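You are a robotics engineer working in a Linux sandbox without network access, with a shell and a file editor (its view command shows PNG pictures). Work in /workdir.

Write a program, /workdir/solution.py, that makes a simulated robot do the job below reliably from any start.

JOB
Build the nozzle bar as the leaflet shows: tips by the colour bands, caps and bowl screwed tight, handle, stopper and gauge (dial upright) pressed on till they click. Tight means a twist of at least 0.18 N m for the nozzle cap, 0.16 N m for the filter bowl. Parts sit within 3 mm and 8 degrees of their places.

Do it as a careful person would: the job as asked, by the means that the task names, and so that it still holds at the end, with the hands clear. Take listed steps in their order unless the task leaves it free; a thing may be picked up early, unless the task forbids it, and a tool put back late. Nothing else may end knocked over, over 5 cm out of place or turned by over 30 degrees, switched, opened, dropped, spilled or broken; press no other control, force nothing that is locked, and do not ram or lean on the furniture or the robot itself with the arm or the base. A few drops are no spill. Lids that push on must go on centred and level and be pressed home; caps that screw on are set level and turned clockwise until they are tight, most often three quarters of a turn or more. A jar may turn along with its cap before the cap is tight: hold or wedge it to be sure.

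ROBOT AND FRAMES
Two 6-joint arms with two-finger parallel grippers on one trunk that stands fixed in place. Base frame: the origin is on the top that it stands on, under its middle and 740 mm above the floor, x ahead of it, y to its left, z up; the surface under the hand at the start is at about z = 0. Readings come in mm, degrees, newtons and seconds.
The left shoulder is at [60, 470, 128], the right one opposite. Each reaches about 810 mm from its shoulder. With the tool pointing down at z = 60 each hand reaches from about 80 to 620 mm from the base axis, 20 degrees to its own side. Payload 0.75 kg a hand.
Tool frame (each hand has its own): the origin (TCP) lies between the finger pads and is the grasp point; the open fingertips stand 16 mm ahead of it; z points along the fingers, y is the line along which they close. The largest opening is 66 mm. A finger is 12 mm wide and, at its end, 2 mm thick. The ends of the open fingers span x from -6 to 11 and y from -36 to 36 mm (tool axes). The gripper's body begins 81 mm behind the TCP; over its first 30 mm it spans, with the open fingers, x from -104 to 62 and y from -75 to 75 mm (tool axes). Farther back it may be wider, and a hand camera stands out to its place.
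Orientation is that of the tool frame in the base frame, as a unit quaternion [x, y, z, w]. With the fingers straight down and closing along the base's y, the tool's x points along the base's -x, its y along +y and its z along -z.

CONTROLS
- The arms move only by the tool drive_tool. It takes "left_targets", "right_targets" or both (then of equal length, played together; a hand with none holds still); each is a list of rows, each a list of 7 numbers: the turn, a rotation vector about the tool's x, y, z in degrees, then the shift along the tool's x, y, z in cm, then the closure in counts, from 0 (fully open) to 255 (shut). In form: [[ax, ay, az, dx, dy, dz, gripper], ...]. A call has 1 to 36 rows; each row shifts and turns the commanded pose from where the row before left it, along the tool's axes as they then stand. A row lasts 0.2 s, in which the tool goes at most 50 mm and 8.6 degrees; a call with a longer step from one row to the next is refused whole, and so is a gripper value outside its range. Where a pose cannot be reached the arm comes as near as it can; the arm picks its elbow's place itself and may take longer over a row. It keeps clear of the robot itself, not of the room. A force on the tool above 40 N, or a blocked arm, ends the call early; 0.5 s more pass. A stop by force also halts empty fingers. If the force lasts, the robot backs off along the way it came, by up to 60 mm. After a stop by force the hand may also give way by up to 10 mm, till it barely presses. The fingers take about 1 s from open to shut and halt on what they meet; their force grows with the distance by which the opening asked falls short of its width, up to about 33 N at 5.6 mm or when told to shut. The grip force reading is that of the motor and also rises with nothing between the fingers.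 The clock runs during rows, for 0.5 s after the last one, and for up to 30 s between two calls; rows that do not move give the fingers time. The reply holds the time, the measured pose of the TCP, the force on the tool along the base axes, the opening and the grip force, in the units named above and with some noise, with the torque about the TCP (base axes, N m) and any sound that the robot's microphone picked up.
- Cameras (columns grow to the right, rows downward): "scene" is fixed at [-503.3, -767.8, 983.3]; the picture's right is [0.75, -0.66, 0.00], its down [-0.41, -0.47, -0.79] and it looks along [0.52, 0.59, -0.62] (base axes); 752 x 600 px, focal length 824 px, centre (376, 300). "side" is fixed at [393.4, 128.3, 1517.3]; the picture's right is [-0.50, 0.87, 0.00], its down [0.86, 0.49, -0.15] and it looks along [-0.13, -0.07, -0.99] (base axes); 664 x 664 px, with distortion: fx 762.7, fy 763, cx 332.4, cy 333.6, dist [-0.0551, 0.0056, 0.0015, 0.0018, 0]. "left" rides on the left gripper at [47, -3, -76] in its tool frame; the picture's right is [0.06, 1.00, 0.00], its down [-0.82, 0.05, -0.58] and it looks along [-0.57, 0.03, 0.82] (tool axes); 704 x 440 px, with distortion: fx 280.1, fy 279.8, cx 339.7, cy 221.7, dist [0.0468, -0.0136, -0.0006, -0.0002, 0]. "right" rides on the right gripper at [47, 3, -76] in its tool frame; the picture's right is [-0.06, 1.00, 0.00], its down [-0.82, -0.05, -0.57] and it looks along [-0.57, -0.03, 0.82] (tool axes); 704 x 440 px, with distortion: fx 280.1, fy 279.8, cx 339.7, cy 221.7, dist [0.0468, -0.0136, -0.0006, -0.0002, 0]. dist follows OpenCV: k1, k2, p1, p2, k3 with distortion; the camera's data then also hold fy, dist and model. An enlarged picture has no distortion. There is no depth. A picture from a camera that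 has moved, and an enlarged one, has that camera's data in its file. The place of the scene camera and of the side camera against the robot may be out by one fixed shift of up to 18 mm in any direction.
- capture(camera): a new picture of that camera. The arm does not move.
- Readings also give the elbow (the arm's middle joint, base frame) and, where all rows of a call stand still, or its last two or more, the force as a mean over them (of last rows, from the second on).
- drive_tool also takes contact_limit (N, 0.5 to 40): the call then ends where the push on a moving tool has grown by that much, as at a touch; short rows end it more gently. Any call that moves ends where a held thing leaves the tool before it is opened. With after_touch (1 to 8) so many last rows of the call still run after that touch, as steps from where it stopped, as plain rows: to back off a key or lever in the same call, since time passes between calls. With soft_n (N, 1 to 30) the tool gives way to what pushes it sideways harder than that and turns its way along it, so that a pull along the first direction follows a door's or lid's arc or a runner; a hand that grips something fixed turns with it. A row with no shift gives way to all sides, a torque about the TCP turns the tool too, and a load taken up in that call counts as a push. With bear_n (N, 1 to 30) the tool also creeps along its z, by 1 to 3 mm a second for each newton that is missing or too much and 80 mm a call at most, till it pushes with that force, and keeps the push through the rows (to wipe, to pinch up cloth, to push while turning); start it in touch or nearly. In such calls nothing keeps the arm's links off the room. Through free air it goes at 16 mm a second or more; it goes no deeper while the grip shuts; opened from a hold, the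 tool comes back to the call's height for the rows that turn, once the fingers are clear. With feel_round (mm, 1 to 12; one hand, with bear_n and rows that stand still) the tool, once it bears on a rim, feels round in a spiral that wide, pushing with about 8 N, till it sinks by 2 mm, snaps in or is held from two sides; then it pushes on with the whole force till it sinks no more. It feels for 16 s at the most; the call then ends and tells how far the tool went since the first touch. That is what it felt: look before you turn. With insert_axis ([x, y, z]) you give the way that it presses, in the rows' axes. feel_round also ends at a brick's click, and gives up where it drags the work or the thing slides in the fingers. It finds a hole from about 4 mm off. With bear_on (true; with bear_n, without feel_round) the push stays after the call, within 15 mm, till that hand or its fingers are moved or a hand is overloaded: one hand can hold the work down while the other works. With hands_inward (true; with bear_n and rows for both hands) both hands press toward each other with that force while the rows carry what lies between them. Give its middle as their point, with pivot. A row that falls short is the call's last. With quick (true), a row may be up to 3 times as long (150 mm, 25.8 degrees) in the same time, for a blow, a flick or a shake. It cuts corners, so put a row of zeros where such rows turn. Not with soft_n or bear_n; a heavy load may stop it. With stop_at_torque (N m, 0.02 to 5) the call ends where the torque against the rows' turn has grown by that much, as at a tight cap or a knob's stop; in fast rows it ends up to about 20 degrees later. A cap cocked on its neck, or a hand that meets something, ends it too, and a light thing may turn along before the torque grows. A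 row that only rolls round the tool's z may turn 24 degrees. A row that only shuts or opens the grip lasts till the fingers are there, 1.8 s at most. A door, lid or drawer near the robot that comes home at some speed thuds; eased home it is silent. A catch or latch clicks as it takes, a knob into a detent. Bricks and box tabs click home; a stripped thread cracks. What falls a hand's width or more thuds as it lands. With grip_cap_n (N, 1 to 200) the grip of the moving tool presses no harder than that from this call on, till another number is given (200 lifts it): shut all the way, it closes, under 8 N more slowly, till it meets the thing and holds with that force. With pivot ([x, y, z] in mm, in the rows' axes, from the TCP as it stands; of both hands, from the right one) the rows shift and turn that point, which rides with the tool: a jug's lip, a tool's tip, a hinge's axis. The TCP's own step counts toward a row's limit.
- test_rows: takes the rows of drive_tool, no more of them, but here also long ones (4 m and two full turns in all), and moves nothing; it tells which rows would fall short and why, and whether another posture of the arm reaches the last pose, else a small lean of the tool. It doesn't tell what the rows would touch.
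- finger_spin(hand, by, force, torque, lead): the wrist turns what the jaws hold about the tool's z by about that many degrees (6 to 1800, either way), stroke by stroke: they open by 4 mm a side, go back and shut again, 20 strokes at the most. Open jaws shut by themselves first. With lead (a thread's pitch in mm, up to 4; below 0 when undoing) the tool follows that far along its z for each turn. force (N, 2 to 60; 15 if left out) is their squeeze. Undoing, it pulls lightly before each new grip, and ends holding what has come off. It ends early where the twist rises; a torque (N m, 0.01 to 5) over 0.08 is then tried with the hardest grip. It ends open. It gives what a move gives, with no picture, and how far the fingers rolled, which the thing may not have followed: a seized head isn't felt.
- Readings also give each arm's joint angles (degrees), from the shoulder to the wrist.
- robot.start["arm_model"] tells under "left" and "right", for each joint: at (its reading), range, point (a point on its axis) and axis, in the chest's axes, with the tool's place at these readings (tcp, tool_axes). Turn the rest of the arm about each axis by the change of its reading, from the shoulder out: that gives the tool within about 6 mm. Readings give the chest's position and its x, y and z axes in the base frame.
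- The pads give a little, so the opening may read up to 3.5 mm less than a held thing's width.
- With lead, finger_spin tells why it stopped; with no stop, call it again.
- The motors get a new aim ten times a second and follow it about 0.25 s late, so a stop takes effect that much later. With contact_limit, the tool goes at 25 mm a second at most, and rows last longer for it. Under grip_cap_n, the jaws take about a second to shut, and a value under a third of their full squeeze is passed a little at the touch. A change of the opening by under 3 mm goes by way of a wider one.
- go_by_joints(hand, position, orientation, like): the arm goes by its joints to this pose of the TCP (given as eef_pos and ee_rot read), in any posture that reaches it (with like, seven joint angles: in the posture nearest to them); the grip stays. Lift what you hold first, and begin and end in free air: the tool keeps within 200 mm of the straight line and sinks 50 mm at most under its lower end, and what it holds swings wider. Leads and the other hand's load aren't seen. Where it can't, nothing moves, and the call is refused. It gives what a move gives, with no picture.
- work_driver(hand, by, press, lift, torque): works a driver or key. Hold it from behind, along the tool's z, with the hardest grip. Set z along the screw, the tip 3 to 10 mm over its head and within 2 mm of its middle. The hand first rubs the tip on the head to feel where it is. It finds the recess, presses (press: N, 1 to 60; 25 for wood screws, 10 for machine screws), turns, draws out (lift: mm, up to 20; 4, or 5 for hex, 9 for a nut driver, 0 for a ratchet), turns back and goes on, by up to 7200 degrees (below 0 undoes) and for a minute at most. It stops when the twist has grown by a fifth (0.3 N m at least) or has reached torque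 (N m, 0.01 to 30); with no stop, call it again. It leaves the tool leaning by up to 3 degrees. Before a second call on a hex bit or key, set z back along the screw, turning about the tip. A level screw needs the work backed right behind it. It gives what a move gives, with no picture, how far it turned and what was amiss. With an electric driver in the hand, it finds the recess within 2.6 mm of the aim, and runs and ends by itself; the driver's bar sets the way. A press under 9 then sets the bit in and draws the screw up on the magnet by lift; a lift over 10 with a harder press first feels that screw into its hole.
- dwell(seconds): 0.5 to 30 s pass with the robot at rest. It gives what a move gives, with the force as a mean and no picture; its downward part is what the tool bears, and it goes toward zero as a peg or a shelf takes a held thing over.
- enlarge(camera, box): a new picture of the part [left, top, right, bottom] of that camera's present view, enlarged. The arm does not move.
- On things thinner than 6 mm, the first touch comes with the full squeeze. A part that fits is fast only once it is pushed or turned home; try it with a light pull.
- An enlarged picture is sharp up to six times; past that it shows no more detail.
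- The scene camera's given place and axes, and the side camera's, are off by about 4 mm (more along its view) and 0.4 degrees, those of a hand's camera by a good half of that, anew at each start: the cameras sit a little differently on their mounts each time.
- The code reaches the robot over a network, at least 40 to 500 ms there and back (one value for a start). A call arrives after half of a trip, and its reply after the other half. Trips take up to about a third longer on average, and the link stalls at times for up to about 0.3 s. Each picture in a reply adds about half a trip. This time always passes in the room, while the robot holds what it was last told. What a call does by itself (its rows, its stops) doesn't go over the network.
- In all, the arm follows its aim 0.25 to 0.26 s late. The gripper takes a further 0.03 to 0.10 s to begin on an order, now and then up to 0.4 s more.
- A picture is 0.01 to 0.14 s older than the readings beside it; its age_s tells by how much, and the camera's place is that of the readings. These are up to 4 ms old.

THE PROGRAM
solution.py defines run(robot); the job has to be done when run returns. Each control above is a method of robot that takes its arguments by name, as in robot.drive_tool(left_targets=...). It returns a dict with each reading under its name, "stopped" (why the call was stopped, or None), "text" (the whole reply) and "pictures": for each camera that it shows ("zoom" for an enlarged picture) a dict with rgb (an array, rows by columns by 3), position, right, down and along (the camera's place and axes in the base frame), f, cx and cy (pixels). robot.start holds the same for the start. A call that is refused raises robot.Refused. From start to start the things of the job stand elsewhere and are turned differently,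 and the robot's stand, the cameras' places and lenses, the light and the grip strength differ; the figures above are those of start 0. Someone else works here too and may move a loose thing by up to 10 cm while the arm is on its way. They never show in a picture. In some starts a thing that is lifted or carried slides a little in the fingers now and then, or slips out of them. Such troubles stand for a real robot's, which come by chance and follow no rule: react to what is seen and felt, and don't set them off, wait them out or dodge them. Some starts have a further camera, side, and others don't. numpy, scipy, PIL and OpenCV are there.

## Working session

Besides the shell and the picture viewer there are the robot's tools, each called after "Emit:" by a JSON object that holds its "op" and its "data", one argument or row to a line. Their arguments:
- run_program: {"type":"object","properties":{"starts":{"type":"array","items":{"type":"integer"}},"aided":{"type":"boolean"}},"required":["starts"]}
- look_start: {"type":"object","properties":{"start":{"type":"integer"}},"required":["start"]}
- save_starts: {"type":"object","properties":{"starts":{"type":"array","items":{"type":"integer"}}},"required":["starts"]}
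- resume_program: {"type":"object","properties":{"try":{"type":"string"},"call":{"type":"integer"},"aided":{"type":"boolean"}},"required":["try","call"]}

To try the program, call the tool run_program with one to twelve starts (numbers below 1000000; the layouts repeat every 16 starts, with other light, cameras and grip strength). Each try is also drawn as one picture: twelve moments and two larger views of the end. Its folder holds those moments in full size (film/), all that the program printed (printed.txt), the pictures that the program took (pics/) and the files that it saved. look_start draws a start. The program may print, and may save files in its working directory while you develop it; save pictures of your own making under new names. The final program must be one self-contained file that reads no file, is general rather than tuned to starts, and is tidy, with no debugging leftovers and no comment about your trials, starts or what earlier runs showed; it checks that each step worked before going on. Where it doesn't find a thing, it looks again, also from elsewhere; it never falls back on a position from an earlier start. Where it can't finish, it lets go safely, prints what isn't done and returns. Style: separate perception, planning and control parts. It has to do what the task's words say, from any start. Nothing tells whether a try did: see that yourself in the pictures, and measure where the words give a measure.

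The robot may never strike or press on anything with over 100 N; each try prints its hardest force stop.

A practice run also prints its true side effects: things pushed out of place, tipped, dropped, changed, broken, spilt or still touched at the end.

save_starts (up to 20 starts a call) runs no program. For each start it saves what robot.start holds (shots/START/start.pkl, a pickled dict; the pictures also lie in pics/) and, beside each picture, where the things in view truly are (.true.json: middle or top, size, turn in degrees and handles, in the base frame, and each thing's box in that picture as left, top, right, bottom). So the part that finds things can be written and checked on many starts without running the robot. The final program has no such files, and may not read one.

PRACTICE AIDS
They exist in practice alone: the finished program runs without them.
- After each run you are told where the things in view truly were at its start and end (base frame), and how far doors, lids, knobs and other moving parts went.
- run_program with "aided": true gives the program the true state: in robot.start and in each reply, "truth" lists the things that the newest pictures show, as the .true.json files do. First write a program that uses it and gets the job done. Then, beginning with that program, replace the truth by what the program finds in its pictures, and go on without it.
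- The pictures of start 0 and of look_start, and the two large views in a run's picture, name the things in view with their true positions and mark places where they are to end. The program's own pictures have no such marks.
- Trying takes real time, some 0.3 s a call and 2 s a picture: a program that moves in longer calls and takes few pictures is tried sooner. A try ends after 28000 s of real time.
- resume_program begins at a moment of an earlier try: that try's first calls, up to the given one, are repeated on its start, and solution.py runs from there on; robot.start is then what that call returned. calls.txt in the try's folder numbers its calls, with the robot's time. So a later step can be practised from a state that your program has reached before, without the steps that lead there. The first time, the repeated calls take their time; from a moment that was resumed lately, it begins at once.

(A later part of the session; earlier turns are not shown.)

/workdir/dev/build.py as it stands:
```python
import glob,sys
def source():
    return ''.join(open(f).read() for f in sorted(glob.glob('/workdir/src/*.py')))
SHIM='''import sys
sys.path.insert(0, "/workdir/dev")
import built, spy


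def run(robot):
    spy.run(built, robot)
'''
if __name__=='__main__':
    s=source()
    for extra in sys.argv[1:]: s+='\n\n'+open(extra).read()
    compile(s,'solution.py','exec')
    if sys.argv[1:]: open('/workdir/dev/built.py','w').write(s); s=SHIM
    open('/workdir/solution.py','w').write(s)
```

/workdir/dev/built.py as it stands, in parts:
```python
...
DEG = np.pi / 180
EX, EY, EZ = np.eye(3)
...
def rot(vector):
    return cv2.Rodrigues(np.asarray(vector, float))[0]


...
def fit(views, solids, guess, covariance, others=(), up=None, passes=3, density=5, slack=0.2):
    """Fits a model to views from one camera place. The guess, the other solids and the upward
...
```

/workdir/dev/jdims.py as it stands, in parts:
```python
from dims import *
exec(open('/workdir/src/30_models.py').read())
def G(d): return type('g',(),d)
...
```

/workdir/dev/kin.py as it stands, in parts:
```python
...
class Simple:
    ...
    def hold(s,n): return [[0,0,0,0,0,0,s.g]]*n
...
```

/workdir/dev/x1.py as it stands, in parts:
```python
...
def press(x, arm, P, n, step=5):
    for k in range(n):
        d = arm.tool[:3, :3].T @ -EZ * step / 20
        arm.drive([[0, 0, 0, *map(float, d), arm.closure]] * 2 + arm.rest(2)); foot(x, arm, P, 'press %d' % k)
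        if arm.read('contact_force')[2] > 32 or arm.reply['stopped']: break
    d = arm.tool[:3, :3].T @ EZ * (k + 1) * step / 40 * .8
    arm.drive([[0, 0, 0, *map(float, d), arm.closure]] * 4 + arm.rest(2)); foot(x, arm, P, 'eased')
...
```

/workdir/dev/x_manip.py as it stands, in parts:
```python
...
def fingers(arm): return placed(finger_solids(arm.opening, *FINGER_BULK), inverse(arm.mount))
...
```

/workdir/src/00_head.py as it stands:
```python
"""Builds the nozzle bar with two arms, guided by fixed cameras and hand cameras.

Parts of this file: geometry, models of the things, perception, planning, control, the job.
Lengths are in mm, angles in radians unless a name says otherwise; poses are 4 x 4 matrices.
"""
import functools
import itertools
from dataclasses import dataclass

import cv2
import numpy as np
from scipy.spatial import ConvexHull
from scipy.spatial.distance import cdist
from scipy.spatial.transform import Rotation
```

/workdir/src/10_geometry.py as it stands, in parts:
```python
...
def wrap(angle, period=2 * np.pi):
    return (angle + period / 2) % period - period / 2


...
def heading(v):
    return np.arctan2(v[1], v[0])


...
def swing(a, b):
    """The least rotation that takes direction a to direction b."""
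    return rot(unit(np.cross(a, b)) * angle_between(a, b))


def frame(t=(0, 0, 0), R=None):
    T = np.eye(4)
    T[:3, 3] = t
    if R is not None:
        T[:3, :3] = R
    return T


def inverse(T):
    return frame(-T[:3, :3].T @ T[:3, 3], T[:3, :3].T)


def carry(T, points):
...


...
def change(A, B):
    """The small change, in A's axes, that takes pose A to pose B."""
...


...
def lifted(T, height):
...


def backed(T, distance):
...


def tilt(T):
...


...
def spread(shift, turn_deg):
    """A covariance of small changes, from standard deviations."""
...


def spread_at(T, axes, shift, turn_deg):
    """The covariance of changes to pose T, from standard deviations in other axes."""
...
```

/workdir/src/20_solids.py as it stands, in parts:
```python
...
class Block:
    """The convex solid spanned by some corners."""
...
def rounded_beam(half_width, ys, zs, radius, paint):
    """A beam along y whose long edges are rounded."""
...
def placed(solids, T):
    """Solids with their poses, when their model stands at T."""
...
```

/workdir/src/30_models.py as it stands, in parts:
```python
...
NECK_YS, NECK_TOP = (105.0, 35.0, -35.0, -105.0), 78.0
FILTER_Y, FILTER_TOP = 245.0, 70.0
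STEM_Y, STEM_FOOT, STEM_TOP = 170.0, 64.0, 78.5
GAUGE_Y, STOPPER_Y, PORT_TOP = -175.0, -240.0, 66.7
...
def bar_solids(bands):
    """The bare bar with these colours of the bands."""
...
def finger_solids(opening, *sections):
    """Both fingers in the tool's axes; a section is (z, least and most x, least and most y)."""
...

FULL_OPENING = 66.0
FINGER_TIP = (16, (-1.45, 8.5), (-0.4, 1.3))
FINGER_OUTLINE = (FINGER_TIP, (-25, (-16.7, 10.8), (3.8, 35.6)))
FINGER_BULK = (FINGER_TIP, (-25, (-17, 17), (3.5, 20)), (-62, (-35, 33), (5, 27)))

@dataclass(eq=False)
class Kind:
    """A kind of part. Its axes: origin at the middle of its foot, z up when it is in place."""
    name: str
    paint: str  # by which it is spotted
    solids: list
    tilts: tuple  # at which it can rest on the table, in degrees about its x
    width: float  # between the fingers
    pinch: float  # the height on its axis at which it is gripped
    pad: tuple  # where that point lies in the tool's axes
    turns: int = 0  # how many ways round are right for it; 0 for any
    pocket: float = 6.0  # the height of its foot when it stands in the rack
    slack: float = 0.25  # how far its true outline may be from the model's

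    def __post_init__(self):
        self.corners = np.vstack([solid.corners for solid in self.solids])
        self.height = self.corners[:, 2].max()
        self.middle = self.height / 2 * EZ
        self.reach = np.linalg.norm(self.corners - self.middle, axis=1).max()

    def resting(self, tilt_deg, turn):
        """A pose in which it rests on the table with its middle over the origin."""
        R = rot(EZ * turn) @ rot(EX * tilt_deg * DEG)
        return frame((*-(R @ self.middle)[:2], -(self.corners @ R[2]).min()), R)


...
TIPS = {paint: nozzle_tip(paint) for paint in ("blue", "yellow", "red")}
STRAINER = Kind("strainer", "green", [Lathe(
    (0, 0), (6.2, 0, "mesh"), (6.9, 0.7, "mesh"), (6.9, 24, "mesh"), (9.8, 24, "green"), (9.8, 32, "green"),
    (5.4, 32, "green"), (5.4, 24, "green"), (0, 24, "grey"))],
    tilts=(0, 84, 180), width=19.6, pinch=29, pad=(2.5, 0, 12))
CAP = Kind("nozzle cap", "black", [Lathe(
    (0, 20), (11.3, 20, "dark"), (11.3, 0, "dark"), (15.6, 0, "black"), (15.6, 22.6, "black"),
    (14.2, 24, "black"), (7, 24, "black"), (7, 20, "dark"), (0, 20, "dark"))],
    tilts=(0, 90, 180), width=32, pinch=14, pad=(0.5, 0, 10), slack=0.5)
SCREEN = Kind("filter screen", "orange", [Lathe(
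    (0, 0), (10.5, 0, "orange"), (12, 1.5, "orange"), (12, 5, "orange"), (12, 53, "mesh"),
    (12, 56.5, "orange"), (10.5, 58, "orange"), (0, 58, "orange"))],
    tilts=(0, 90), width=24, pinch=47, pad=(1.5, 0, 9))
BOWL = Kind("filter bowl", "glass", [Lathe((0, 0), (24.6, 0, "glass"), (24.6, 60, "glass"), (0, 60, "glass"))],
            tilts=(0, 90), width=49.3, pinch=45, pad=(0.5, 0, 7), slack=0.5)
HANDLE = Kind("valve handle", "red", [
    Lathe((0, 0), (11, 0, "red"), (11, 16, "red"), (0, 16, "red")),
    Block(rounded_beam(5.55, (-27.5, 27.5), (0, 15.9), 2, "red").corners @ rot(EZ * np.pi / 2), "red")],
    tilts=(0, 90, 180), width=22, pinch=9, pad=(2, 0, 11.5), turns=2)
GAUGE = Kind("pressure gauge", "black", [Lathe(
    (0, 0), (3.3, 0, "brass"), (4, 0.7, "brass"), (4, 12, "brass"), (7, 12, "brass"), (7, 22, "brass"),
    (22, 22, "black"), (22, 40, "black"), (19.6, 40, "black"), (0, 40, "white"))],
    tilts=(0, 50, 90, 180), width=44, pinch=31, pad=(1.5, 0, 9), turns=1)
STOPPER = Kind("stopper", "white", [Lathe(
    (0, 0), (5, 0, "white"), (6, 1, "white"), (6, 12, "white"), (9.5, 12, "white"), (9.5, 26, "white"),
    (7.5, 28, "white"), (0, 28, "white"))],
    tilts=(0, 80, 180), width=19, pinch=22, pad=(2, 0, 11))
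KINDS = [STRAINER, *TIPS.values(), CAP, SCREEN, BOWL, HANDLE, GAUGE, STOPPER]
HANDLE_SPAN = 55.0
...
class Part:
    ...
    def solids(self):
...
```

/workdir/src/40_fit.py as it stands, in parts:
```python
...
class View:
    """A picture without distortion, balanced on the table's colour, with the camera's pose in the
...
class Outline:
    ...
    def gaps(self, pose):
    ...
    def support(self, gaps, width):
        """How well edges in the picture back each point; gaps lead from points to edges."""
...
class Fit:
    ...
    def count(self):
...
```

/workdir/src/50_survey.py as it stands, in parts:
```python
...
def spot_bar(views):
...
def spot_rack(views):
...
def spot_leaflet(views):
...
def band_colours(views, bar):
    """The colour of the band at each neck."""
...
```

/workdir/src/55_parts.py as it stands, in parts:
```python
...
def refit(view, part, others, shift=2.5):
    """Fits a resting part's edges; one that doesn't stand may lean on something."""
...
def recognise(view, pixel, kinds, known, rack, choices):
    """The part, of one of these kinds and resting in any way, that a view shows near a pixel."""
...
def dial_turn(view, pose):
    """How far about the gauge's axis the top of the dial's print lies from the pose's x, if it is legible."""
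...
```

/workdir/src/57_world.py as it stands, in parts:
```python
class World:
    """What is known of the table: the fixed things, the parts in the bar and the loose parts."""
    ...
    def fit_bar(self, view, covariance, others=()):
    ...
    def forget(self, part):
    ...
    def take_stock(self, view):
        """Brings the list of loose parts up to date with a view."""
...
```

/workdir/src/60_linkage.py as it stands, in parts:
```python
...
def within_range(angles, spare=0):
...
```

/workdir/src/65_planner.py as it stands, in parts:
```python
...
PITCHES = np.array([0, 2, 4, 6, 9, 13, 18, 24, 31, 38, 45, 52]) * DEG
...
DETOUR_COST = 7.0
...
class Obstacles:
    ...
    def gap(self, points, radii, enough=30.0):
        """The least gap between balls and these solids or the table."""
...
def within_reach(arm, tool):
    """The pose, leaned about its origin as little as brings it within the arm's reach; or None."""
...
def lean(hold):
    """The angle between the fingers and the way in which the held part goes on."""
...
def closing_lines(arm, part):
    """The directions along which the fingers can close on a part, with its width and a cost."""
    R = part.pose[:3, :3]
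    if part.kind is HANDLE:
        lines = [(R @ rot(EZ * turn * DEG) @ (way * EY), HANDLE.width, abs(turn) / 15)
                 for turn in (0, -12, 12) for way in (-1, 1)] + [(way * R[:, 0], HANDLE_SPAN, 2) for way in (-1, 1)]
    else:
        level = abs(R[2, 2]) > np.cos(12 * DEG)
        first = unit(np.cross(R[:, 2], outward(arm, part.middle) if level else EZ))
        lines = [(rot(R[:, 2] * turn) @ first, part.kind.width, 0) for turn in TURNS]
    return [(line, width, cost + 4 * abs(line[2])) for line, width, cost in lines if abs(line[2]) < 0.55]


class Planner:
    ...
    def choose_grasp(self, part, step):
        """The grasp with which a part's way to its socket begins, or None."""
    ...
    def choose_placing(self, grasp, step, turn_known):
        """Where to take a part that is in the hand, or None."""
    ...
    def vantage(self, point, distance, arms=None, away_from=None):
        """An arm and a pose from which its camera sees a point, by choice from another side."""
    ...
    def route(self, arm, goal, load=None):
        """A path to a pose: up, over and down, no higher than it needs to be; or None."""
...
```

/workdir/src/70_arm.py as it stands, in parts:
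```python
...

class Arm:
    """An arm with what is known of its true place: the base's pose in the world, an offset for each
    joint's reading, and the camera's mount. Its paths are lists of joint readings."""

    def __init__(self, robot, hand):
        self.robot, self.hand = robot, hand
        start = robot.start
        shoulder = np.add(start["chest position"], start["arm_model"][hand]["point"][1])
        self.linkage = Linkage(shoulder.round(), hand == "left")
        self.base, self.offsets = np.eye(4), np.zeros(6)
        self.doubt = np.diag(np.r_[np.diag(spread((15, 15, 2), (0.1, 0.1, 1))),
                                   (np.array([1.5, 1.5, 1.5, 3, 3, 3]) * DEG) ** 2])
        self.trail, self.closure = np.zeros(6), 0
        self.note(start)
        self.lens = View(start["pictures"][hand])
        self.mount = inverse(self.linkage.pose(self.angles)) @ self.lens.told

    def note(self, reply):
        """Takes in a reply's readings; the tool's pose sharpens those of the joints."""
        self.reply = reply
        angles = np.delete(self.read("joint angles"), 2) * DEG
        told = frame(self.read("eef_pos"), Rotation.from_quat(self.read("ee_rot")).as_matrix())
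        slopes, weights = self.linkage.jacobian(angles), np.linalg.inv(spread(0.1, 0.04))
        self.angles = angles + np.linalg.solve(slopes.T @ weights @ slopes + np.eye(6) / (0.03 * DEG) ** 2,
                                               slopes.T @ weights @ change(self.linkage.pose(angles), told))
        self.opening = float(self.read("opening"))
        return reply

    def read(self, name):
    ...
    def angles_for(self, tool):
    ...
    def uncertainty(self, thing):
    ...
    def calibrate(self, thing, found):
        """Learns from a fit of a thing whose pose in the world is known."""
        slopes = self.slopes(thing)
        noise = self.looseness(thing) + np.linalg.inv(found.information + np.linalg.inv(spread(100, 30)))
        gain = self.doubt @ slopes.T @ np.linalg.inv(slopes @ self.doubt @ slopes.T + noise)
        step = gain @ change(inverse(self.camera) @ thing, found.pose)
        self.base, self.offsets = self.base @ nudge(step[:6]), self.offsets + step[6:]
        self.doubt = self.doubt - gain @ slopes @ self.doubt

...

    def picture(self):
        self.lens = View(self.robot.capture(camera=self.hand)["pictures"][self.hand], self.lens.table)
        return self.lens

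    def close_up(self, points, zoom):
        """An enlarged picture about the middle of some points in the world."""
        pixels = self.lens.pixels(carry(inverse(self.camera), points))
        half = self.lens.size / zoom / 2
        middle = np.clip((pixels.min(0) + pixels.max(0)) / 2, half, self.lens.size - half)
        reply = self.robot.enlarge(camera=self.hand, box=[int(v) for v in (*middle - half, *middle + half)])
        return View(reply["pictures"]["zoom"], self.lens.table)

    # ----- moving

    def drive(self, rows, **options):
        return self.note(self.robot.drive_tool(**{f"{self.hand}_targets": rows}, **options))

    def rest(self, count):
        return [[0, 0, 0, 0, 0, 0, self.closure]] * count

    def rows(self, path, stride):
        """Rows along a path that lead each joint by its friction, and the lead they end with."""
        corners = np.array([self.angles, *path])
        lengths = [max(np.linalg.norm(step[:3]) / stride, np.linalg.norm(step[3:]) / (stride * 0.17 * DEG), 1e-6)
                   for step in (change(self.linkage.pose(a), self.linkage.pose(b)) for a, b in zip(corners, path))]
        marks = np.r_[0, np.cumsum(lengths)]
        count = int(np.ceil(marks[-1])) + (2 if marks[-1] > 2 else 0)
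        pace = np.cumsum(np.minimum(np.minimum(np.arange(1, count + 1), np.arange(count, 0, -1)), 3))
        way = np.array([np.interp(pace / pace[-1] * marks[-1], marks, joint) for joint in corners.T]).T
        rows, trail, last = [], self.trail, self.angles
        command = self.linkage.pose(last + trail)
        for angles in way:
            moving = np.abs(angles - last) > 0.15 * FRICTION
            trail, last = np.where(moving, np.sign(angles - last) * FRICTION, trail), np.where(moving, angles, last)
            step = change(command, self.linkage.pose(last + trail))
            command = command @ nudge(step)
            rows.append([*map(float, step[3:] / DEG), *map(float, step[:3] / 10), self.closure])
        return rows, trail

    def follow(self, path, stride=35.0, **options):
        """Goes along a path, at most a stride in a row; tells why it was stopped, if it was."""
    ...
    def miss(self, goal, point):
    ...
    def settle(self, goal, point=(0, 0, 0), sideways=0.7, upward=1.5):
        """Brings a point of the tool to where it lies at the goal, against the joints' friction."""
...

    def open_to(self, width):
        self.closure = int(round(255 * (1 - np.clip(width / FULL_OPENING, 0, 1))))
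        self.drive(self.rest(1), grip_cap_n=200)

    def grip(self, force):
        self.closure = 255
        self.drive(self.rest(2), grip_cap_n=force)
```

```bash
cd /workdir; python3 - <<'E'
p='src/70_arm.py'; s=open(p).read()
s=s.replace("FULL_OPENING = 66.0\n","")
s=s.replace("""        self.trail, self.closure = np.zeros(6), 0
""","""        self.trail, self.closure, self.sounds = np.zeros(6), 0, ""
""")
s=s.replace("@ self.lens.told","@ self.lens.camera")
s=s.replace("""        self.opening = float(self.read("opening"))
""","""        self.opening = float(self.read("opening"))
        self.sounds += "".join(line for line in reply.get("text", "").splitlines() if line.startswith("heard"))
""")
s=s.replace("change(inverse(self.camera) @ thing, found.pose)","change(thing, found.pose)")
a=s.index("    def picture(self):"); b=s.index("    # ----- moving")
s=s[:a]+'''    def view(self, picture):
        view = View(picture, self.lens.table)
        view.camera, view.riders = self.camera, placed(finger_solids(self.opening, *FINGER_BULK), inverse(self.mount))
        return view

    def picture(self):
        self.lens = self.view(self.robot.capture(camera=self.hand)["pictures"][self.hand])
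        return self.lens

    def close_up(self, points, zoom=2.0):
        """An enlarged picture about the middle of some points in the world."""
        self.lens.camera = self.camera
        pixels = self.lens.pixels(points)
        half = self.lens.size / zoom / 2
        middle = np.clip((pixels.min(0) + pixels.max(0)) / 2, half, self.lens.size - half)
        reply = self.robot.enlarge(camera=self.hand, box=[int(v) for v in (*middle - half, *middle + half)])
        return self.view(reply["pictures"]["zoom"])

    def find_mount(self):
        """Measures where the camera sits on the hand, from a picture of the fingers."""
        self.open_to(30)
        view = self.close_up([carry(self.tool, (4, 0, 8))], 3)
        view.riders = []
        found = fit(view, finger_solids(self.opening, *FINGER_OUTLINE), self.tool, spread(2.5, 0.2))
        if found.score > 0.1:
            self.mount[:3, 3] = carry(inverse(found.pose), view.eye)
        self.open_to(FULL_OPENING)

'''+s[b:]
s=s.replace('''    def open_to(self, width):
        self.closure = int(round(255 * (1 - np.clip(width / FULL_OPENING, 0, 1))))
        self.drive(self.rest(1), grip_cap_n=200)

    def grip(self, force):
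        self.closure = 255
        self.drive(self.rest(2), grip_cap_n=force)''','''    def shift(self, way, count, **options):
        """Shifts the command by a vector of the world, whether or not the tool can follow."""
        step = way @ self.tool[:3, :3] / count / 10
        return self.drive([[0, 0, 0, *map(float, step), self.closure]] * count + self.rest(2), **options)["stopped"]

    def feel_in(self, way):
        """Presses a held part on its socket's rim and feels round for the hole."""
        self.drive(self.rest(3), bear_n=4, feel_round=4, insert_axis=[float(v) for v in way @ self.tool[:3, :3]])
        self.trail = np.zeros(6)

    def spin(self, degrees, lead, **options):
        """Turns what is between the fingers, stroke by stroke; tells how far they rolled."""
        reply = self.note(self.robot.finger_spin(hand=self.hand, by=degrees, lead=lead, **options))
        self.trail, self.closure = np.zeros(6), closure_for(self.opening)
        return reply["fingers rolled"]

    def open_to(self, width):
        if closure_for(width) != self.closure:
            self.closure = closure_for(width)
            self.drive(self.rest(1))

    def grip(self):
        self.closure = 255
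        self.drive(self.rest(2))''')
s=s.replace('''class Arm:''','''def closure_for(opening):
    return int(round(255 * (1 - np.clip(opening / FULL_OPENING, 0, 1))))


class Arm:''')
s=s.replace("int(np.ceil(marks[-1])) +","max(int(np.ceil(marks[-1])), 1) +")
open(p,'w').write(s.rstrip()+'\n')
E
cat > src/75_crew.py <<'E'


# ======================================================================================
# Control: getting about and looking about
# ======================================================================================

class Setback(Exception):
    """Something didn't go as planned; the step is begun again from what is seen then."""


def level_tool(x, y, z, turn=0.0):
    return frame((x, y, z), rot(EZ * turn) @ np.diag([-1, 1, -1]))


def side_of(arm):
    return 1 if arm.hand == "left" else -1


def parking(arm):
    return level_tool(290, 440 * side_of(arm), 260)


class Crew:
    """Both arms with what they know of the table: they get about and look about, one at a time."""

    def __init__(self, robot):
        self.robot = robot
        self.arms = [Arm(robot, hand) for hand in ("left", "right")]
        self.world = self.planner = None

    # ----- getting about

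    def travel(self, arm, goal, load=None):
        for other in self.arms:
            if other is not arm:
                self.park(other)
        self.move(arm, goal, load)

    def park(self, arm):
        if np.linalg.norm(arm.miss(parking(arm), (0, 0, 0))) > 60:
            self.move(arm, parking(arm))

    def move(self, arm, goal, load=None):
        goal = within_reach(arm, goal)
        path = None if goal is None else self.planner.route(arm, goal, load)
        if path is None:
            raise Setback("no clear way for the arm")
        stopped = arm.follow(path)
        if stopped:
            raise Setback(stopped)

    # ----- the survey

    def fixed_views(self):
        names = [name for name in ("scene", "side") if name in self.robot.start["pictures"]]
        return [View(self.robot.capture(camera=name)["pictures"][name]) for name in names]

    def survey(self):
        """Finds the bar, the rack and the leaflet, and calibrates both arms on the bar."""
        for arm in self.arms:
            arm.follow(np.linspace(arm.angles, arm.angles_for(parking(arm)), 8)[1:])
            arm.find_mount()
        fixed = self.fixed_views()
        bar, views = spot_bar(fixed), []
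        for arm in self.arms:
            views.append(self.first_sight(arm, bar))
            bar = self.world.bar
        self.world.rack, self.world.leaflet = self.along_bar(spot_rack(fixed + views)), spot_leaflet(fixed + views)
        views = []
        for arm in self.arms:
            for y, z, turn in ((110, 170, -60), (200, 160, 90)):
                self.travel(arm, bar @ level_tool(-20, y * side_of(arm), z, turn * DEG * side_of(arm)))
                views.append(self.calibrated_picture(arm))
        self.world.rack = self.along_bar(spot_rack(views))
        for view in views:
            self.world.take_stock(view)

    def along_bar(self, pose):
        """The pose, turned so that its y points the same way as the bar's."""
        return pose @ frame(R=rot(EZ * np.pi * (pose[:3, 1] @ self.world.bar[:3, 1] < 0)))

    def first_sight(self, arm, guess):
        """Looks for the bar from high up, near a guess and anywhere else, and calibrates on it."""
        for x, y, turn in ((220, 200, -10), (160, 300, -35), (300, 330, -60)):
            lookout = level_tool(x, y * side_of(arm), 250, turn * DEG * side_of(arm))
            arm.follow(np.linspace(arm.angles, arm.angles_for(lookout), 8)[1:])
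            view = arm.picture()
            fits = []
            for pose in (guess, spot_bar([view])):
                bands = self.world.bands if self.world else band_colours([view], pose)
                fits.append(fit(view, bar_solids(bands), pose, arm.uncertainty(pose), passes=4))
            found = max(fits, key=lambda option: option.score * min(option.count, 300))
            if found.score > 0.28:
                if not self.world:
                    near = np.linalg.norm(found.pose[:3, 3] - guess[:3, 3]) < 70
                    self.world = World(guess if near else frame((*found.pose[:2, 3], 0), rot(EZ * heading(found.pose[:3, 0]))),
                                       band_colours([view], found.pose))
                    self.planner = Planner(self.world, self.arms)
                arm.calibrate(self.world.bar, found)
                view.camera = arm.camera
                arm.follow(np.linspace(arm.angles, arm.angles_for(parking(arm)), 8)[1:])
                return view
        raise Setback("the bar can't be found")

    def calibrated_picture(self, arm):
        """A wide picture; if it shows enough of the bar, the arm is calibrated on it."""
        view = arm.picture()
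        found = self.world.fit_bar(view, arm.uncertainty(self.world.bar))
        if found.score > 0.3 and found.count > 150:
            arm.calibrate(self.world.bar, found)
            view.camera = arm.camera
        return view

    # ----- finding parts

    def look_at(self, point, distance, away_from=None):
        """Takes stock about a point; tells which arm looked, if any could."""
        arm, tool = self.planner.vantage(np.asarray(point, float), distance, away_from=away_from)
        if arm:
            self.travel(arm, tool)
            arm.open_to(FULL_OPENING)
            self.world.take_stock(self.calibrated_picture(arm))
        return arm

    def search(self, enough, thorough=False):
        """Looks over the table until enough is found; a thorough search looks closer, from two sides."""
        xs, ys = ((60, 200, 340, 480, 620), np.arange(540, -541, -180)) if thorough else ((130, 330, 530), (470, 200, -200, -470))
        rows = [[(x, y, 0) for x in xs[::1 if number % 2 else -1]] for number, y in enumerate(ys)]
        obstacles = Obstacles(self.world.furniture)
        for away_from in (EX, -EX) if thorough else (None,):
            for point in itertools.chain(*rows):
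                if enough():
                    return
                if obstacles.gap(np.add([point], 20 * EZ), np.zeros(1)) > -15:
                    self.look_at(point, 150 if thorough else 200, away_from)

    def examine(self, arm, part):
        """Looks closely at a part that is expected under the hand; what is found takes its place."""
        world = self.world
        view = arm.close_up([part.middle])
        world.forget(part)
        kinds = [kind for kind in KINDS if kind.paint == part.kind.paint]
        found = recognise(view, view.pixels(part.middle), kinds, world.solids(), world.rack, choices=4)
        if found:
            read_dial(view, found)
            world.loose.append(found)
        return found
E
cat > src/80_fitter.py <<'E'


# ======================================================================================
# Control: handling the parts
# ======================================================================================

TIGHT_TORQUE, THREAD_PITCH = 0.28, 2.0


@dataclass(eq=False)
class Step:
    """A part to go into a socket at y along the bar. The heights are those of its foot: where it
    meets the socket, where it comes to rest by itself and where it is home."""
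    name: str
    kind: Kind
    y: float
    entry: float
    rest: float
    home: float
    finish: str = ""
    covers: "Step" = None
    part: Part = None
    done: bool = False
    setbacks: int = 0


class Fitter:
    def __init__(self, crew):
        self.crew, self.world, self.planner = crew, crew.world, crew.planner
        self.grasp = self.load = None

    @property
    def held(self):
        return Part(self.load.kind, self.grasp.arm.tool @ self.grasp.hold)

    # ----- picking up

    def approach(self, part, plan):
        """Goes over a part and looks at it, until the grasp that the plan gives fits what is seen."""
        seen_by = None
        for _ in range(4):
            grasp = plan(part)
            if grasp:
                arm, hover = grasp.arm, backed(grasp.tool(part.pose), 50)
                offset = change(arm.tool, hover)
                if arm is seen_by and np.linalg.norm(offset[:3]) < 25 and np.linalg.norm(offset[3:]) < 25 * DEG:
                    return part, grasp
            elif seen_by:
                break
            else:
                arm, hover = self.planner.vantage(part.middle, 75)
                if not arm:
                    break
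            self.crew.travel(arm, hover)
            arm.open_to(FULL_OPENING if not grasp else max(grasp.opening, 40))
            kind, seen_by = part.kind, arm
            part = self.look_again(arm, part)
            if not part or part.kind is not kind:
                raise Setback(f"the {kind.name} isn't where it was")
        self.world.forget(part)
        raise Setback(f"no way to grip the {part.kind.name}")

    def look_again(self, arm, part):
        if part in self.world.fitted:
            return part
        self.world.take_stock(arm.picture())
        near = [other for other in self.world.loose if other.kind.paint == part.kind.paint
                and np.linalg.norm(other.middle - part.middle) < 25]
        return self.crew.examine(arm, near[0] if near else part)

    def close_in(self, part, grasp):
        """From over a part, brings the open fingers round it and shuts them."""
        arm = grasp.arm
        arm.open_to(grasp.opening)
        arm.follow(arm.line(within_reach(arm, backed(grasp.tool(part.pose), 24))), 14.0)
        view = arm.close_up([part.middle])
        found = refit(view, part, self.world.solids(part))
        if found.score < 0.1 or np.linalg.norm(carry(found.pose, part.kind.middle) - part.middle) > 8:
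            raise Setback(f"the {part.kind.name} has moved")
        part = Part(part.kind, found.pose, dial_read=part.dial_read)
        pinch = part.kind.pinch * EZ
        goal = grasp.tool(part.pose)
        pad = carry(grasp.hold, pinch)
        arm.settle(backed(goal, 20), pad, sideways=1.5, upward=6)
        arm.follow(arm.line(goal), 8.0)
        if arm.miss(goal, pad)[2] < -4:
            raise Setback(f"the fingers meet something over the {part.kind.name}")
        arm.settle(goal, pad, sideways=1.3, upward=1.3)
        arm.grip()
        if not grasp.width - 4.5 < arm.opening < grasp.width + 2:
            arm.open_to(grasp.opening)
            raise Setback(f"the fingers haven't got the {part.kind.name} as they should")
        grasp.hold = between_fingers(inverse(arm.tool) @ part.pose, part.kind)
        return part

    def pick(self, part, step):
        part, grasp = self.approach(part, lambda part: self.planner.choose_grasp(part, step))
        gripped = self.close_in(part, grasp)
        self.world.forget(part)
        self.grasp, self.load, step.part = grasp, gripped, None
        grasp.arm.follow(grasp.arm.line(within_reach(grasp.arm, lifted(grasp.arm.tool, 40))), 12.0)
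        self.check_grip()
        self.see_load(grasp.arm.close_up([self.held.middle]))

    def check_grip(self):
        if self.grasp.arm.opening < self.grasp.width - 7:
            raise Setback(f"the {self.load.kind.name} has slipped from the fingers")

    def see_load(self, view):
        """Measures how the part sits in the fingers; it may have slid."""
        held, tool = self.held, self.grasp.arm.tool
        axes = tool @ frame(held.kind.pad)
        fits = [fit(view, held.kind.solids, held.pose, spread_at(held.pose, axes, shift, turn), self.world.solids(),
                    slack=held.kind.slack)
                for shift, turn in (((1, 0.5, 1.2), (0.7, 1.2, 3)), ((3, 0.7, 5), (1.5, 10, 10)))]
        found = fits[1] if fits[1].score > 1.15 * fits[0].score + 0.03 else fits[0]
        self.load.pose = found.pose
        read_dial(view, self.load)
        self.grasp.hold = inverse(tool) @ self.load.pose

    # ----- putting down

    def carry_to(self, pose):
        self.crew.travel(self.grasp.arm, self.grasp.tool(pose), Part(self.load.kind, self.grasp.hold))
        self.check_grip()

    def release(self):
        """Opens the fingers and backs off; tells where the part was let go."""
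        arm, part = self.grasp.arm, self.held
        self.grasp = self.load = None
        arm.open_to(arm.opening + 11)
        self.back_off(arm)
        return part

    def back_off(self, arm):
        arm.follow(arm.line(within_reach(arm, backed(arm.tool, 38))), 12.0)

    def set_down(self, pose):
        arm = self.grasp.arm
        self.carry_to(lifted(pose, 25))
        view = arm.picture()
        self.see_load(arm.close_up([self.held.middle]))
        view.riders += placed(self.load.kind.solids, inverse(arm.mount) @ self.grasp.hold)
        self.world.take_stock(view)
        middle = carry(pose, self.load.kind.middle)
        if any(np.linalg.norm(part.middle - middle) < part.kind.reach + self.load.kind.reach + 5
               for part in self.world.loose):
            return False
        arm.follow(arm.line(self.grasp.tool(lifted(pose, 6))), 8.0)
        arm.settle(self.grasp.tool(lifted(pose, 6)), sideways=3, upward=3)
        arm.follow(arm.line(lifted(arm.tool, -9 - arm.miss(self.grasp.tool(lifted(pose, 6)), (0, 0, 0))[2] * -1)), 3.0)
        self.check_grip()
        part = self.release()
        self.world.loose.append(Part(part.kind, pose))
        return True

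    def sight_socket(self, step):
        """Measures the held part and the bar in one picture; tells the bar's pose."""
        arm = self.grasp.arm
        view = arm.close_up([self.held.middle, carry(self.world.bar, (0, step.y, step.entry - 15))])
        self.see_load(view)
        found = self.world.fit_bar(view, arm.uncertainty(self.world.bar), self.held.solids)
        if found.score < 0.12:
            raise Setback("the socket can't be made out")
        return found.pose

    def insert(self, step, pose):
        """Aims the held part at its socket by sight and lowers it in; tells whether it went in."""
        arm = self.grasp.arm
        turn = (inverse(self.world.bar) @ pose)[:3, :3]

        def goal(height):
            return self.grasp.tool(bar @ frame((0, step.y, height), turn))

        def foot():
            return (inverse(bar) @ self.held.pose)[2, 3]

        def lower(height):
            arm.follow(arm.line(frame(bar[:3, 2] * (height - foot())) @ arm.tool), 4.0)
            self.check_grip()

        self.carry_to(lifted(pose, step.entry + 18 - step.rest))
        for _ in range(2):
            bar = self.sight_socket(step)
            if not within_range(arm.angles_for(goal(step.entry + 4)), -4 * DEG):
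                return False
            arm.settle(goal(step.entry + 4), self.grasp.hold[:3, 3], sideways=0.6)
        self.check_grip()
        for height, blocked in ((step.entry - 8, step.entry - 3.2), (step.rest - 2, step.rest + 3)):
            lower(height)
            if foot() > blocked and lean(self.grasp.hold) < 26 * DEG:
                arm.feel_in(-bar[:3, 2])
                lower(height)
            if foot() > step.entry - 3.2:
                arm.follow(arm.line(lifted(arm.tool, 20)), 8.0)
                return False
        return True

    def press(self, arm):
        """Pushes down till something clicks or the force is high, and eases off; tells whether it clicked."""
        pushed = 0
        while "snap" not in arm.sounds and arm.read("contact_force")[2] < 30 and pushed < 50:
            if arm.shift(-4 * EZ, 2):
                return "snap" in arm.sounds
            pushed += 4
        if pushed:
            arm.shift(0.85 * pushed * EZ, 4)
        return "snap" in arm.sounds

    def deliver(self, step):
        """Takes the held part to its socket, or to where it can be gripped better."""
        arm = self.grasp.arm
        for _ in range(4):
            placing = self.planner.choose_placing(self.grasp, step, self.load.turn_known)
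            arm.sounds = ""
            if not placing:
                break
            if not placing.in_socket:
                if self.set_down(placing.pose):
                    return
            elif self.insert(step, placing.pose):
                ready = step.finish == "press" and is_turned_right(self.held, self.world.bar) and self.load.turn_known
                clicked = ready and lean(self.grasp.hold) < 15 * DEG and self.press(arm)
                self.inspect(arm, step, self.release())
                step.done = clicked or not step.finish
                return
        raise Setback(f"the {step.kind.name} doesn't go in")

    def inspect(self, arm, step, part):
        """Sees how a part that was let go sits in its socket, and notes that."""
        world, kind = self.world, step.kind
        world.forget(step.part)
        step.part = None
        view = arm.close_up([part.middle])
        bar = world.fit_bar(view, arm.uncertainty(world.bar), part.solids).pose
        view.camera = world.bar @ inverse(bar) @ view.camera
        pose = world.bar @ inverse(bar) @ part.pose
        seated = world.bar @ frame((0, step.y, step.rest), rot(EZ * heading((inverse(world.bar) @ pose)[:3, 0])))
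        found = max((fit(view, kind.solids, guess, spread_at(guess, guess @ frame((0, 0, step.entry - step.rest)),
                                                             (0.7, 0.7, 3), (turn, turn, 5)), world.solids(), slack=kind.slack)
                     for guess, turn in ((seated, 1), (pose, 3))), key=lambda option: option.score)
        if found.score < 0.12:
            raise Setback(f"the {kind.name} isn't in its socket")
        step.part = Part(kind, found.pose)
        read_dial(view, step.part)
        world.fitted.append(step.part)
        return (inverse(world.bar) @ step.part.pose)[2, 3]

    # ----- making fast

    def grip_seated(self, step):
        def plan(part):
            grasps = self.planner.grasps(part, self.planner.obstacles(part), PITCHES[:4])
            return min(grasps, key=lambda grasp: grasp.cost + lean(grasp.hold) / DEG, default=None)

        part, grasp = self.approach(step.part, plan)
        return self.close_in(part, grasp), grasp

    def screw(self, step):
        part, grasp = self.grip_seated(step)
        arm, turned = grasp.arm, 0
        while turned < 2200:
            turned += abs(arm.spin(720, THREAD_PITCH, torque=TIGHT_TORQUE))
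            if arm.reply["stopped"]:
                break
        tight = "twist" in (arm.reply["stopped"] or "")
        self.back_off(arm)
        height = self.inspect(arm, step, Part(part.kind, lifted(part.pose, step.home - part.pose[2, 3])))
        if not tight or height > step.home + 2.5:
            raise Setback(f"the {step.kind.name} isn't tight yet")
        step.done = True

    def press_home(self, step):
        part, grasp = self.grip_seated(step)
        grasp.arm.sounds = ""
        clicked = self.press(grasp.arm)
        self.grasp, self.load = grasp, part
        self.inspect(grasp.arm, step, self.release())
        if not clicked:
            raise Setback(f"the {step.kind.name} hasn't clicked")
        step.done = True
E
cat > src/90_job.py <<'E'


# ======================================================================================
# The job
# ======================================================================================

def job_steps(bands):
    """The leaflet's steps in their order."""
    necks = list(enumerate(NECK_YS, 1))
    strainers = [Step(f"strainer {n}", STRAINER, y, NECK_TOP, 54, 54) for n, y in necks]
    tips = [Step(f"{band} tip {n}", TIPS[band], y, 86, 80, 80, covers=under)
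            for (n, y), band, under in zip(necks, bands, strainers)]
    caps = [Step(f"nozzle cap {n}", CAP, y, 105, 74, 68, "screw", under) for (n, y), under in zip(necks, tips)]
    screen = Step("filter screen", SCREEN, FILTER_Y, FILTER_TOP, 56, 56)
    return [strainers, tips, caps, [screen], [Step("filter bowl", BOWL, FILTER_Y, 114, 63.5, 58, "screw", screen)],
            [Step("valve handle", HANDLE, STEM_Y, STEM_TOP, 67, 65, "press")],
            [Step("stopper", STOPPER, STOPPER_Y, PORT_TOP, 56, 54.5, "press")],
            [Step("pressure gauge", GAUGE, GAUGE_Y, PORT_TOP, 56, 54.5, "press")]]


class Job:
    def __init__(self, robot):
        self.crew = Crew(robot)
        self.crew.survey()
        self.world, self.fitter = self.crew.world, Fitter(self.crew)
        self.stages = job_steps(self.world.bands)
        self.steps = list(itertools.chain(*self.stages))

    def stock(self, kind):
        return [part for part in self.world.loose if part.kind is kind]

    def all_found(self):
        wanted = [step.kind for step in self.steps if not step.part]
        return all(len(self.stock(kind)) >= wanted.count(kind) for kind in wanted)

    def next_step(self):
        for stage in self.stages:
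            due = [step for step in stage if not step.done and step.setbacks < 8
                   and (not step.covers or step.covers.done)]
            if due:
                return due[0]
        return None

    def part_for(self, step):
        """Of the parts that would do, the one that leaves the shortest ways for all like steps."""
        for thorough in (False, True):
            if not self.stock(step.kind):
                self.crew.search(lambda: self.stock(step.kind), thorough)
        parts = self.stock(step.kind)
        if not parts:
            step.setbacks += 3
            raise Setback(f"no {step.kind.name} is to be found")
        steps = [step] + [other for other in self.steps if other.kind is step.kind and not other.part and other is not step]
        costs = np.array([[way_cost(self.crew.arms, part.middle, carry(self.world.bar, (0, other.y, 0)))
                           for part in parts] for other in steps])
        costs[0] -= 1000
        return parts[linear_sum_assignment(costs)[1][0]]

    def advance(self, step):
        fitter = self.fitter
        if step.part and step.finish == "screw":
            fitter.screw(step)
        elif step.part and step.finish == "press" and is_turned_right(step.part, self.world.bar):
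            fitter.press_home(step)
        else:
            fitter.pick(step.part or self.part_for(step), step)
            fitter.deliver(step)

    def recover(self, step):
        fitter = self.fitter
        if fitter.grasp:
            arm, place = fitter.grasp.arm, fitter.held.middle
            fitter.grasp = fitter.load = None
            arm.open_to(FULL_OPENING)
            fitter.back_off(arm)
            self.crew.look_at(place * (1, 1, 0), 170)

    def work(self):
        while step := self.next_step():
            try:
                self.advance(step)
            except Setback as setback:
                print(f"{step.name}: {setback}")
                step.setbacks += 1
                self.recover(step)
        for arm in self.crew.arms:
            self.crew.park(arm)


def run(robot):
    job = Job(robot)
    job.crew.search(job.all_found)
    job.work()
    undone = [step.name for step in job.steps if not step.done]
    print("Not done: " + ", ".join(undone) if undone else "The nozzle bar is built.")
E
python3 - <<'E'
p='/workdir/src/55_parts.py'; s=open(p).read()
s=s.rstrip()+'''


def read_dial(view, part):
    """Turns a gauge's pose about its axis so that its x points to the top of the dial's print."""
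    turn = dial_turn(view, part.pose) if part.kind is GAUGE else None
    if turn is not None:
        part.pose, part.dial_read = part.pose @ frame(R=rot(EZ * turn)), True


def is_turned_right(part, bar):
    """Whether a gauge's print is upright from the bar's front, or a handle's wings lie along the bar."""
    turns = part.kind.turns
    return not turns or abs(wrap(heading((inverse(bar) @ part.pose)[:3, 0]), 2 * np.pi / turns)) < 4 * DEG


'''
open(p,'w').write(s)
p='/workdir/src/65_planner.py'; s=open(p).read()
s=s.replace('''@dataclass
class Grasp:''','''def between_fingers(hold, kind):
    """A part's pose in the tool's axes once the fingers have centred and squared it."""
    pinch = carry(hold, kind.pinch * EZ)
    R = swing(hold[:3, 2], hold[:3, 2] * (1, 0, 1)) @ hold[:3, :3]
    return frame(pinch * (1, 0, 1) - R @ (kind.pinch * EZ), R)


def way_cost(arms, start, end):
    """A rough cost of taking a part from one point to another: high if no one arm reaches both."""
    spans = [[np.linalg.norm((point - arm.linkage.shoulder)[:2]) for point in (start, end)] for arm in arms]
    return min(DETOUR_COST, *(max(first - 550, 0) / 25 + max(last - 550, 0) / 20 for first, last in spans)
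               ) + np.linalg.norm(end - start) / 500


@dataclass
class Grasp:''')
open(p,'w').write(s)
p='/workdir/src/00_head.py'; s=open(p).read()
s=s.replace('from scipy.spatial import ConvexHull','from scipy.optimize import linear_sum_assignment\nfrom scipy.spatial import ConvexHull')
open(p,'w').write(s)
# the handle's wings lie along its y, like the bar
p='/workdir/src/30_models.py'; s=open(p).read()
s=s.replace('''    Block(rounded_beam(5.55, (-27.5, 27.5), (0, 15.9), 2, "red").corners @ rot(EZ * np.pi / 2), "red")],''','''    rounded_beam(5.55, (-27.5, 27.5), (0, 15.9), 2, "red")],''')
s=s.replace("in degrees about its x","in degrees about its y").replace("rot(EX * tilt_deg * DEG)","rot(EY * tilt_deg * DEG)")
open(p,'w').write(s)
p='/workdir/src/65_planner.py'; s=open(p).read()
s=s.replace("@ (way * EY), HANDLE.width","@ (way * EX), HANDLE.width").replace("(way * R[:, 0], HANDLE_SPAN","(way * R[:, 1], HANDLE_SPAN")
open(p,'w').write(s)
E
cat > dev/lib.py <<'E'
import sys,pickle,json,time,glob,os; sys.path.insert(0,'/workdir/dev')
import build
from mont import mont
for _f in sorted(glob.glob('/workdir/src/*.py')): exec(compile(open(_f).read(),_f,'exec'))
np.set_printoptions(precision=2,suppress=True,linewidth=170)
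def overlay(view,res,scale=1,im=None):
    if im is None:
        im=np.clip(view.rgb,0,255).astype(np.uint8); im=cv2.resize(im,None,fx=scale,fy=scale,interpolation=cv2.INTER_CUBIC)
    line=res.outline
    if line:
        px=view.pixels(carry(res.pose,line.points)); s=line.support(line.gaps(res.pose),1.3)
        for p,w in zip(px,s): cv2.circle(im,tuple((((p+.5)*scale-.5)*16).astype(int)),12,(255,0,255) if w<.3 else (0,255,255),-1,cv2.LINE_AA,4)
    return im
def start(i): return pickle.load(open(f'/workdir/shots/{i}/start.pkl','rb'))
def show(T): return '%s tilt %.1f yaw %.1f' % (T[:3, 3], tilt(T) / DEG, heading(T[:3, 0]) / DEG)
class FakeRobot:
    def __init__(s,i): s.start=start(i)
NAMES={'strainer':STRAINER,'blue nozzle tip':TIPS['blue'],'yellow nozzle tip':TIPS['yellow'],'filter screen':SCREEN,'nozzle cap':CAP,'filter bowl':BOWL,'valve handle':HANDLE,'pressure gauge':GAUGE,'drain stopper':STOPPER}
def true_things(i): return json.load(open(f'/workdir/shots/{i%16}/pics/000_scene.true.json'))['things']
E
cat > dev/t_plan.py <<'E'
from lib import *
TB=pickle.load(open('truebar.pkl','rb'))
for i in map(int,sys.argv[1:]):
    r=FakeRobot(i); arms=[Arm(r,h) for h in ('left','right')]
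    bar=TB[i]['bar'] if i!=6 else frame((420,-5,0)); w=World(bar,['blue','yellow','yellow','blue']); w.rack=bar@frame((-124,7,0)); w.leaflet=TB[i]['leaf']
    for t in true_things(i):
        k=NAMES[t['name']]; c=t['centre']; P=frame((c[0],c[1],t['foot_top_z'][0]))@k.resting(t['tilt'] and k.tilts[1],(t['yaw']+90)*DEG); w.loose.append(Part(k,P,dial_read=True))
    pl=Planner(w,arms); job=Job.__new__(Job); job.world=w; job.stages=job_steps(w.bands); job.steps=list(itertools.chain(*job.stages)); job.crew=type('c',(),dict(arms=arms))
    out=[]; t0=time.time()
    for a in arms: a.angles=a.angles_for(parking(a))
    for step in job.steps:
        if step.kind is STOPPER: continue
        part=job.part_for(step); s=step.name.split()[-2 if step.name[-1].isdigit() else -1][:5]+':'
        for k in range(4):
            g=pl.choose_grasp(part,step)
            if not g: s+='NOGRASP'; break
            a=g.arm; hov=within_reach(a,backed(g.tool(part.pose),50)); a.opening=g.opening
            if hov is None or pl.route(a,hov) is None: s+='NOROUTE1'
            w.forget(part); a.angles=a.angles_for(within_reach(a,lifted(g.tool(part.pose),40))); a.opening=g.width
            p=pl.choose_placing(g,step,True)
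            if not p: s+='NOPLACE'; break
            hov=within_reach(a,g.tool(lifted(p.pose,step.entry+18-step.rest if p.in_socket else 25)))
            if hov is None or pl.route(a,hov,Part(part.kind,g.hold)) is None: s+='NOROUTE2'
            s+='%s%.0f(%.0f+%.0f)%s'%(a.hand[0],lean(g.hold)/DEG,g.cost,p.cost,'' if p.in_socket else '>%d,%d t%d '%(*p.pose[:2,3],tilt(p.pose)/DEG))
            a.angles=a.angles_for(parking(a)); part=Part(part.kind,p.pose,dial_read=True)
            if p.in_socket:
                w.fitted.append(part); step.part=part
                if not is_turned_right(part,bar): s+='WRONG '; continue
                if step.finish=='screw':
                    gs=pl.grasps(part,pl.obstacles(part),PITCHES[:4]); s+=' spin%.0f'%min([lean(g.hold)/DEG for g in gs],default=-1)
                break
            w.loose.append(part)
        out.append(s)
    print(i,'%.0fs'%(time.time()-t0),' '.join(out),flush=True)
E
cd dev; (python3 t_plan.py 0 1 2 3 4 5 6 7 > /tmp/a.txt 2>&1 &  python3 t_plan.py 8 9 10 11 12 13 14 15 > /tmp/b.txt 2>&1; wait); cat /tmp/a.txt /tmp/b.txt
```

```text
0 8s strai:l0(0+0) strai:l0(0+0) strai:l0(0+0) strai:r0(0+1) tip:l0(0+0) tip:l0(0+0) tip:l0(0+0) tip:r0(0+1) cap:l0(0+0) spin0 cap:l0(0+0) spin0 cap:r18(2+2) spin0 cap:r0(0+1) spin0 scree:l0(0+0) bowl:l0(0+0) spin0 handl:r13(3+8)>130,-60 t0 l0(0+0) gauge:r4(2+0)
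1 8s strai:l0(0+0) strai:l0(0+0) strai:l6(1+2) strai:r0(0+1) tip:l0(0+0) tip:l0(0+0) tip:l9(1+1) tip:r0(0+0) cap:l0(0+0) spin0 cap:l0(0+0) spin0 cap:r13(2+2) spin4 cap:r0(0+1) spin0 scree:l0(0+0) bowl:l0(0+0) spin0 handl:r0(0+7)>130,0 t0 l0(0+0) gauge:r0(1+1)
2 8s strai:l0(0+1) strai:l13(2+2) strai:r0(1+0) strai:r0(0+0) tip:l0(0+1) tip:r4(1+1) tip:r0(0+0) tip:r0(0+0) cap:l0(0+1) spin0 cap:l13(2+2) spin2 cap:r0(0+0) spin0 cap:r0(0+0) spin0 scree:l0(0+0) bowl:l0(0+0) spin0 handl:r0(0+7)>170,-60 t0 l0(0+0) gauge:r0(0+0)
3 8s strai:l0(0+0) strai:l0(0+0) strai:r13(2+2) strai:r4(1+1) tip:l0(0+0) tip:l0(0+0) tip:l6(1+2) tip:r0(0+1) cap:l0(0+0) spin0 cap:l4(1+1) spin0 cap:r13(2+2) spin4 cap:r0(0+1) spin0 scree:l0(0+0) bowl:l0(0+0) spin0 handl:r0(0+8)>170,-60 t0 l0(0+0) gauge:r13(2+1)
4 8s strai:l0(1+0) strai:l0(0+0) strai:r13(2+1) strai:r0(0+1) tip:l0(0+0) tip:l0(0+0) tip:l9(1+1) tip:r0(0+0) cap:l0(0+0) spin0 cap:l0(0+0) spin0 cap:r13(2+2) spin4 cap:r0(0+1) spin0 scree:l18(3+1) bowl:l0(0+0) spin0 handl:r0(0+7)>170,-60 t0 l0(0+0) gauge:r0(0+0)
5 5s strai:l0(0+0) strai:l0(0+0) strai:r4(2+0) strai:r0(0+0) tip:l0(0+0) tip:l0(0+0) tip:r0(0+0) tip:r0(0+0) cap:l0(0+0) spin0 cap:l0(0+1) spin0 cap:r0(0+0) spin0 cap:r0(0+0) spin0 scree:l0(0+0) bowl:l0(0+0) spin0 handl:r38(6+3) gauge:r0(0+0)
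6 8s strai:l0(0+0) strai:l13(2+1) strai:r0(0+1) strai:r0(0+0) tip:l0(0+0) tip:l2(0+1) tip:r0(0+1) tip:r0(0+0) cap:l0(0+0) spin0 cap:l9(2+1) spin0 cap:r0(0+1) spin0 cap:r0(0+0) spin0 scree:l0(0+0) bowl:l0(0+0) spin0 handl:r0(0+7)>130,0 t0 l0(0+0) gauge:r0(0+0)
7 9s strai:l0(0+0) strai:l0(0+0) strai:l0(0+0) strai:l2(0+1) tip:l0(0+0) tip:l0(0+0) tip:l0(0+0) tip:r0(0+1) cap:l0(0+0) spin0 cap:l0(0+0) spin0 cap:r18(2+2) spin0 cap:r0(0+1) spin0 scree:l0(0+0) bowl:l0(0+0) spin0 handl:r0(0+8)>130,-60 t0 l0(0+0) gauge:r4(1+1)
8 6s strai:l0(0+0) strai:l0(0+0) strai:r0(0+0) strai:r0(0+0) tip:l0(0+0) tip:l0(0+0) tip:r0(0+0) tip:r0(0+0) cap:l4(1+0) spin0 cap:l0(0+1) spin0 cap:r0(0+0) spin0 cap:r0(0+0) spin0 scree:l0(0+0) bowl:l0(1+0) spin0 handl:r38(6+3) gauge:r31(5+2)
9 8s strai:l0(0+0) strai:l0(0+0) strai:l0(0+0) strai:r0(0+1) tip:l0(0+0) tip:l0(0+0) tip:l0(1+0) tip:r0(0+1) cap:l0(0+0) spin0 cap:l0(0+0) spin0 cap:r18(2+2) spin0 cap:r0(0+1) spin0 scree:l0(0+0) bowl:l0(0+0) spin0 handl:r0(0+8)>130,-60 t0 l0(0+0) gauge:NOGRASP
10 11s strai:l0(0+0) strai:l0(0+0) strai:l0(0+1) strai:r6(1+2) tip:l0(0+0) tip:l0(0+0) tip:l0(2+0) tip:r6(1+2) cap:l0(0+0) spin0 cap:l0(0+0) spin0 cap:r24(3+2) spin0 cap:r6(1+2) spin4 scree:l0(0+0) bowl:l0(0+0) spin0 handl:r0(0+7)>170,-60 t0 l0(0+0) gauge:l9(2+8)>170,0 t0 r0(0+0)
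11 6s strai:l0(0+1) strai:r4(0+1) strai:r0(0+0) strai:r0(0+0) tip:l0(0+1) tip:NOGRASP tip:r0(0+0) tip:r0(0+0) cap:l0(0+1) spin0 cap:l13(2+2) spin0 cap:r0(0+0) spin0 cap:r0(0+0) spin0 scree:l24(9+1) bowl:l0(0+0) spin0 handl:r38(5+3) gauge:r0(0+1)
12 8s strai:l0(2+0) strai:l0(0+0) strai:l6(1+2) strai:r0(0+0) tip:l0(0+0) tip:l0(0+0) tip:l6(1+2) tip:r0(0+1) cap:l0(0+0) spin0 cap:l0(0+0) spin0 cap:r13(2+2) spin4 cap:r0(0+1) spin0 scree:l0(0+0) bowl:l0(0+0) spin0 handl:r0(0+7)>150,-60 t0 l0(0+0) gauge:r0(0+0)
13 7s strai:l0(0+0) strai:l0(0+0) strai:l13(6+1) strai:r0(0+0) tip:l0(1+0) tip:NOGRASP tip:l0(0+0) tip:r0(0+0) cap:l0(0+0) spin0 cap:l0(0+0) spin0 cap:r0(0+1) spin0 cap:r0(0+0) spin0 scree:l0(0+0) bowl:l0(0+0) spin0 handl:r0(0+8)>110,-20 t0 l0(0+0) gauge:r0(0+0)
14 5s strai:l0(0+0) strai:l0(0+0) strai:r0(0+0) strai:r9(1+0) tip:l0(0+0) tip:l0(0+0) tip:r0(0+0) tip:r0(0+0) cap:l0(0+0) spin0 cap:l0(0+0) spin0 cap:r0(0+0) spin0 cap:r0(0+0) spin0 scree:l0(0+0) bowl:l0(0+0) spin0 handl:r31(4+2) gauge:NOGRASP
15 5s strai:l0(0+0) strai:l0(0+0) strai:r0(0+0) strai:r0(0+0) tip:l0(0+0) tip:l0(0+0) tip:r0(0+0) tip:r0(0+0) cap:l0(0+0) spin0 cap:l0(0+1) spin0 cap:r0(0+0) spin0 cap:r0(0+0) spin0 scree:l0(0+0) bowl:l0(0+0) spin0 handl:r38(6+3) gauge:r0(0+1)
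```

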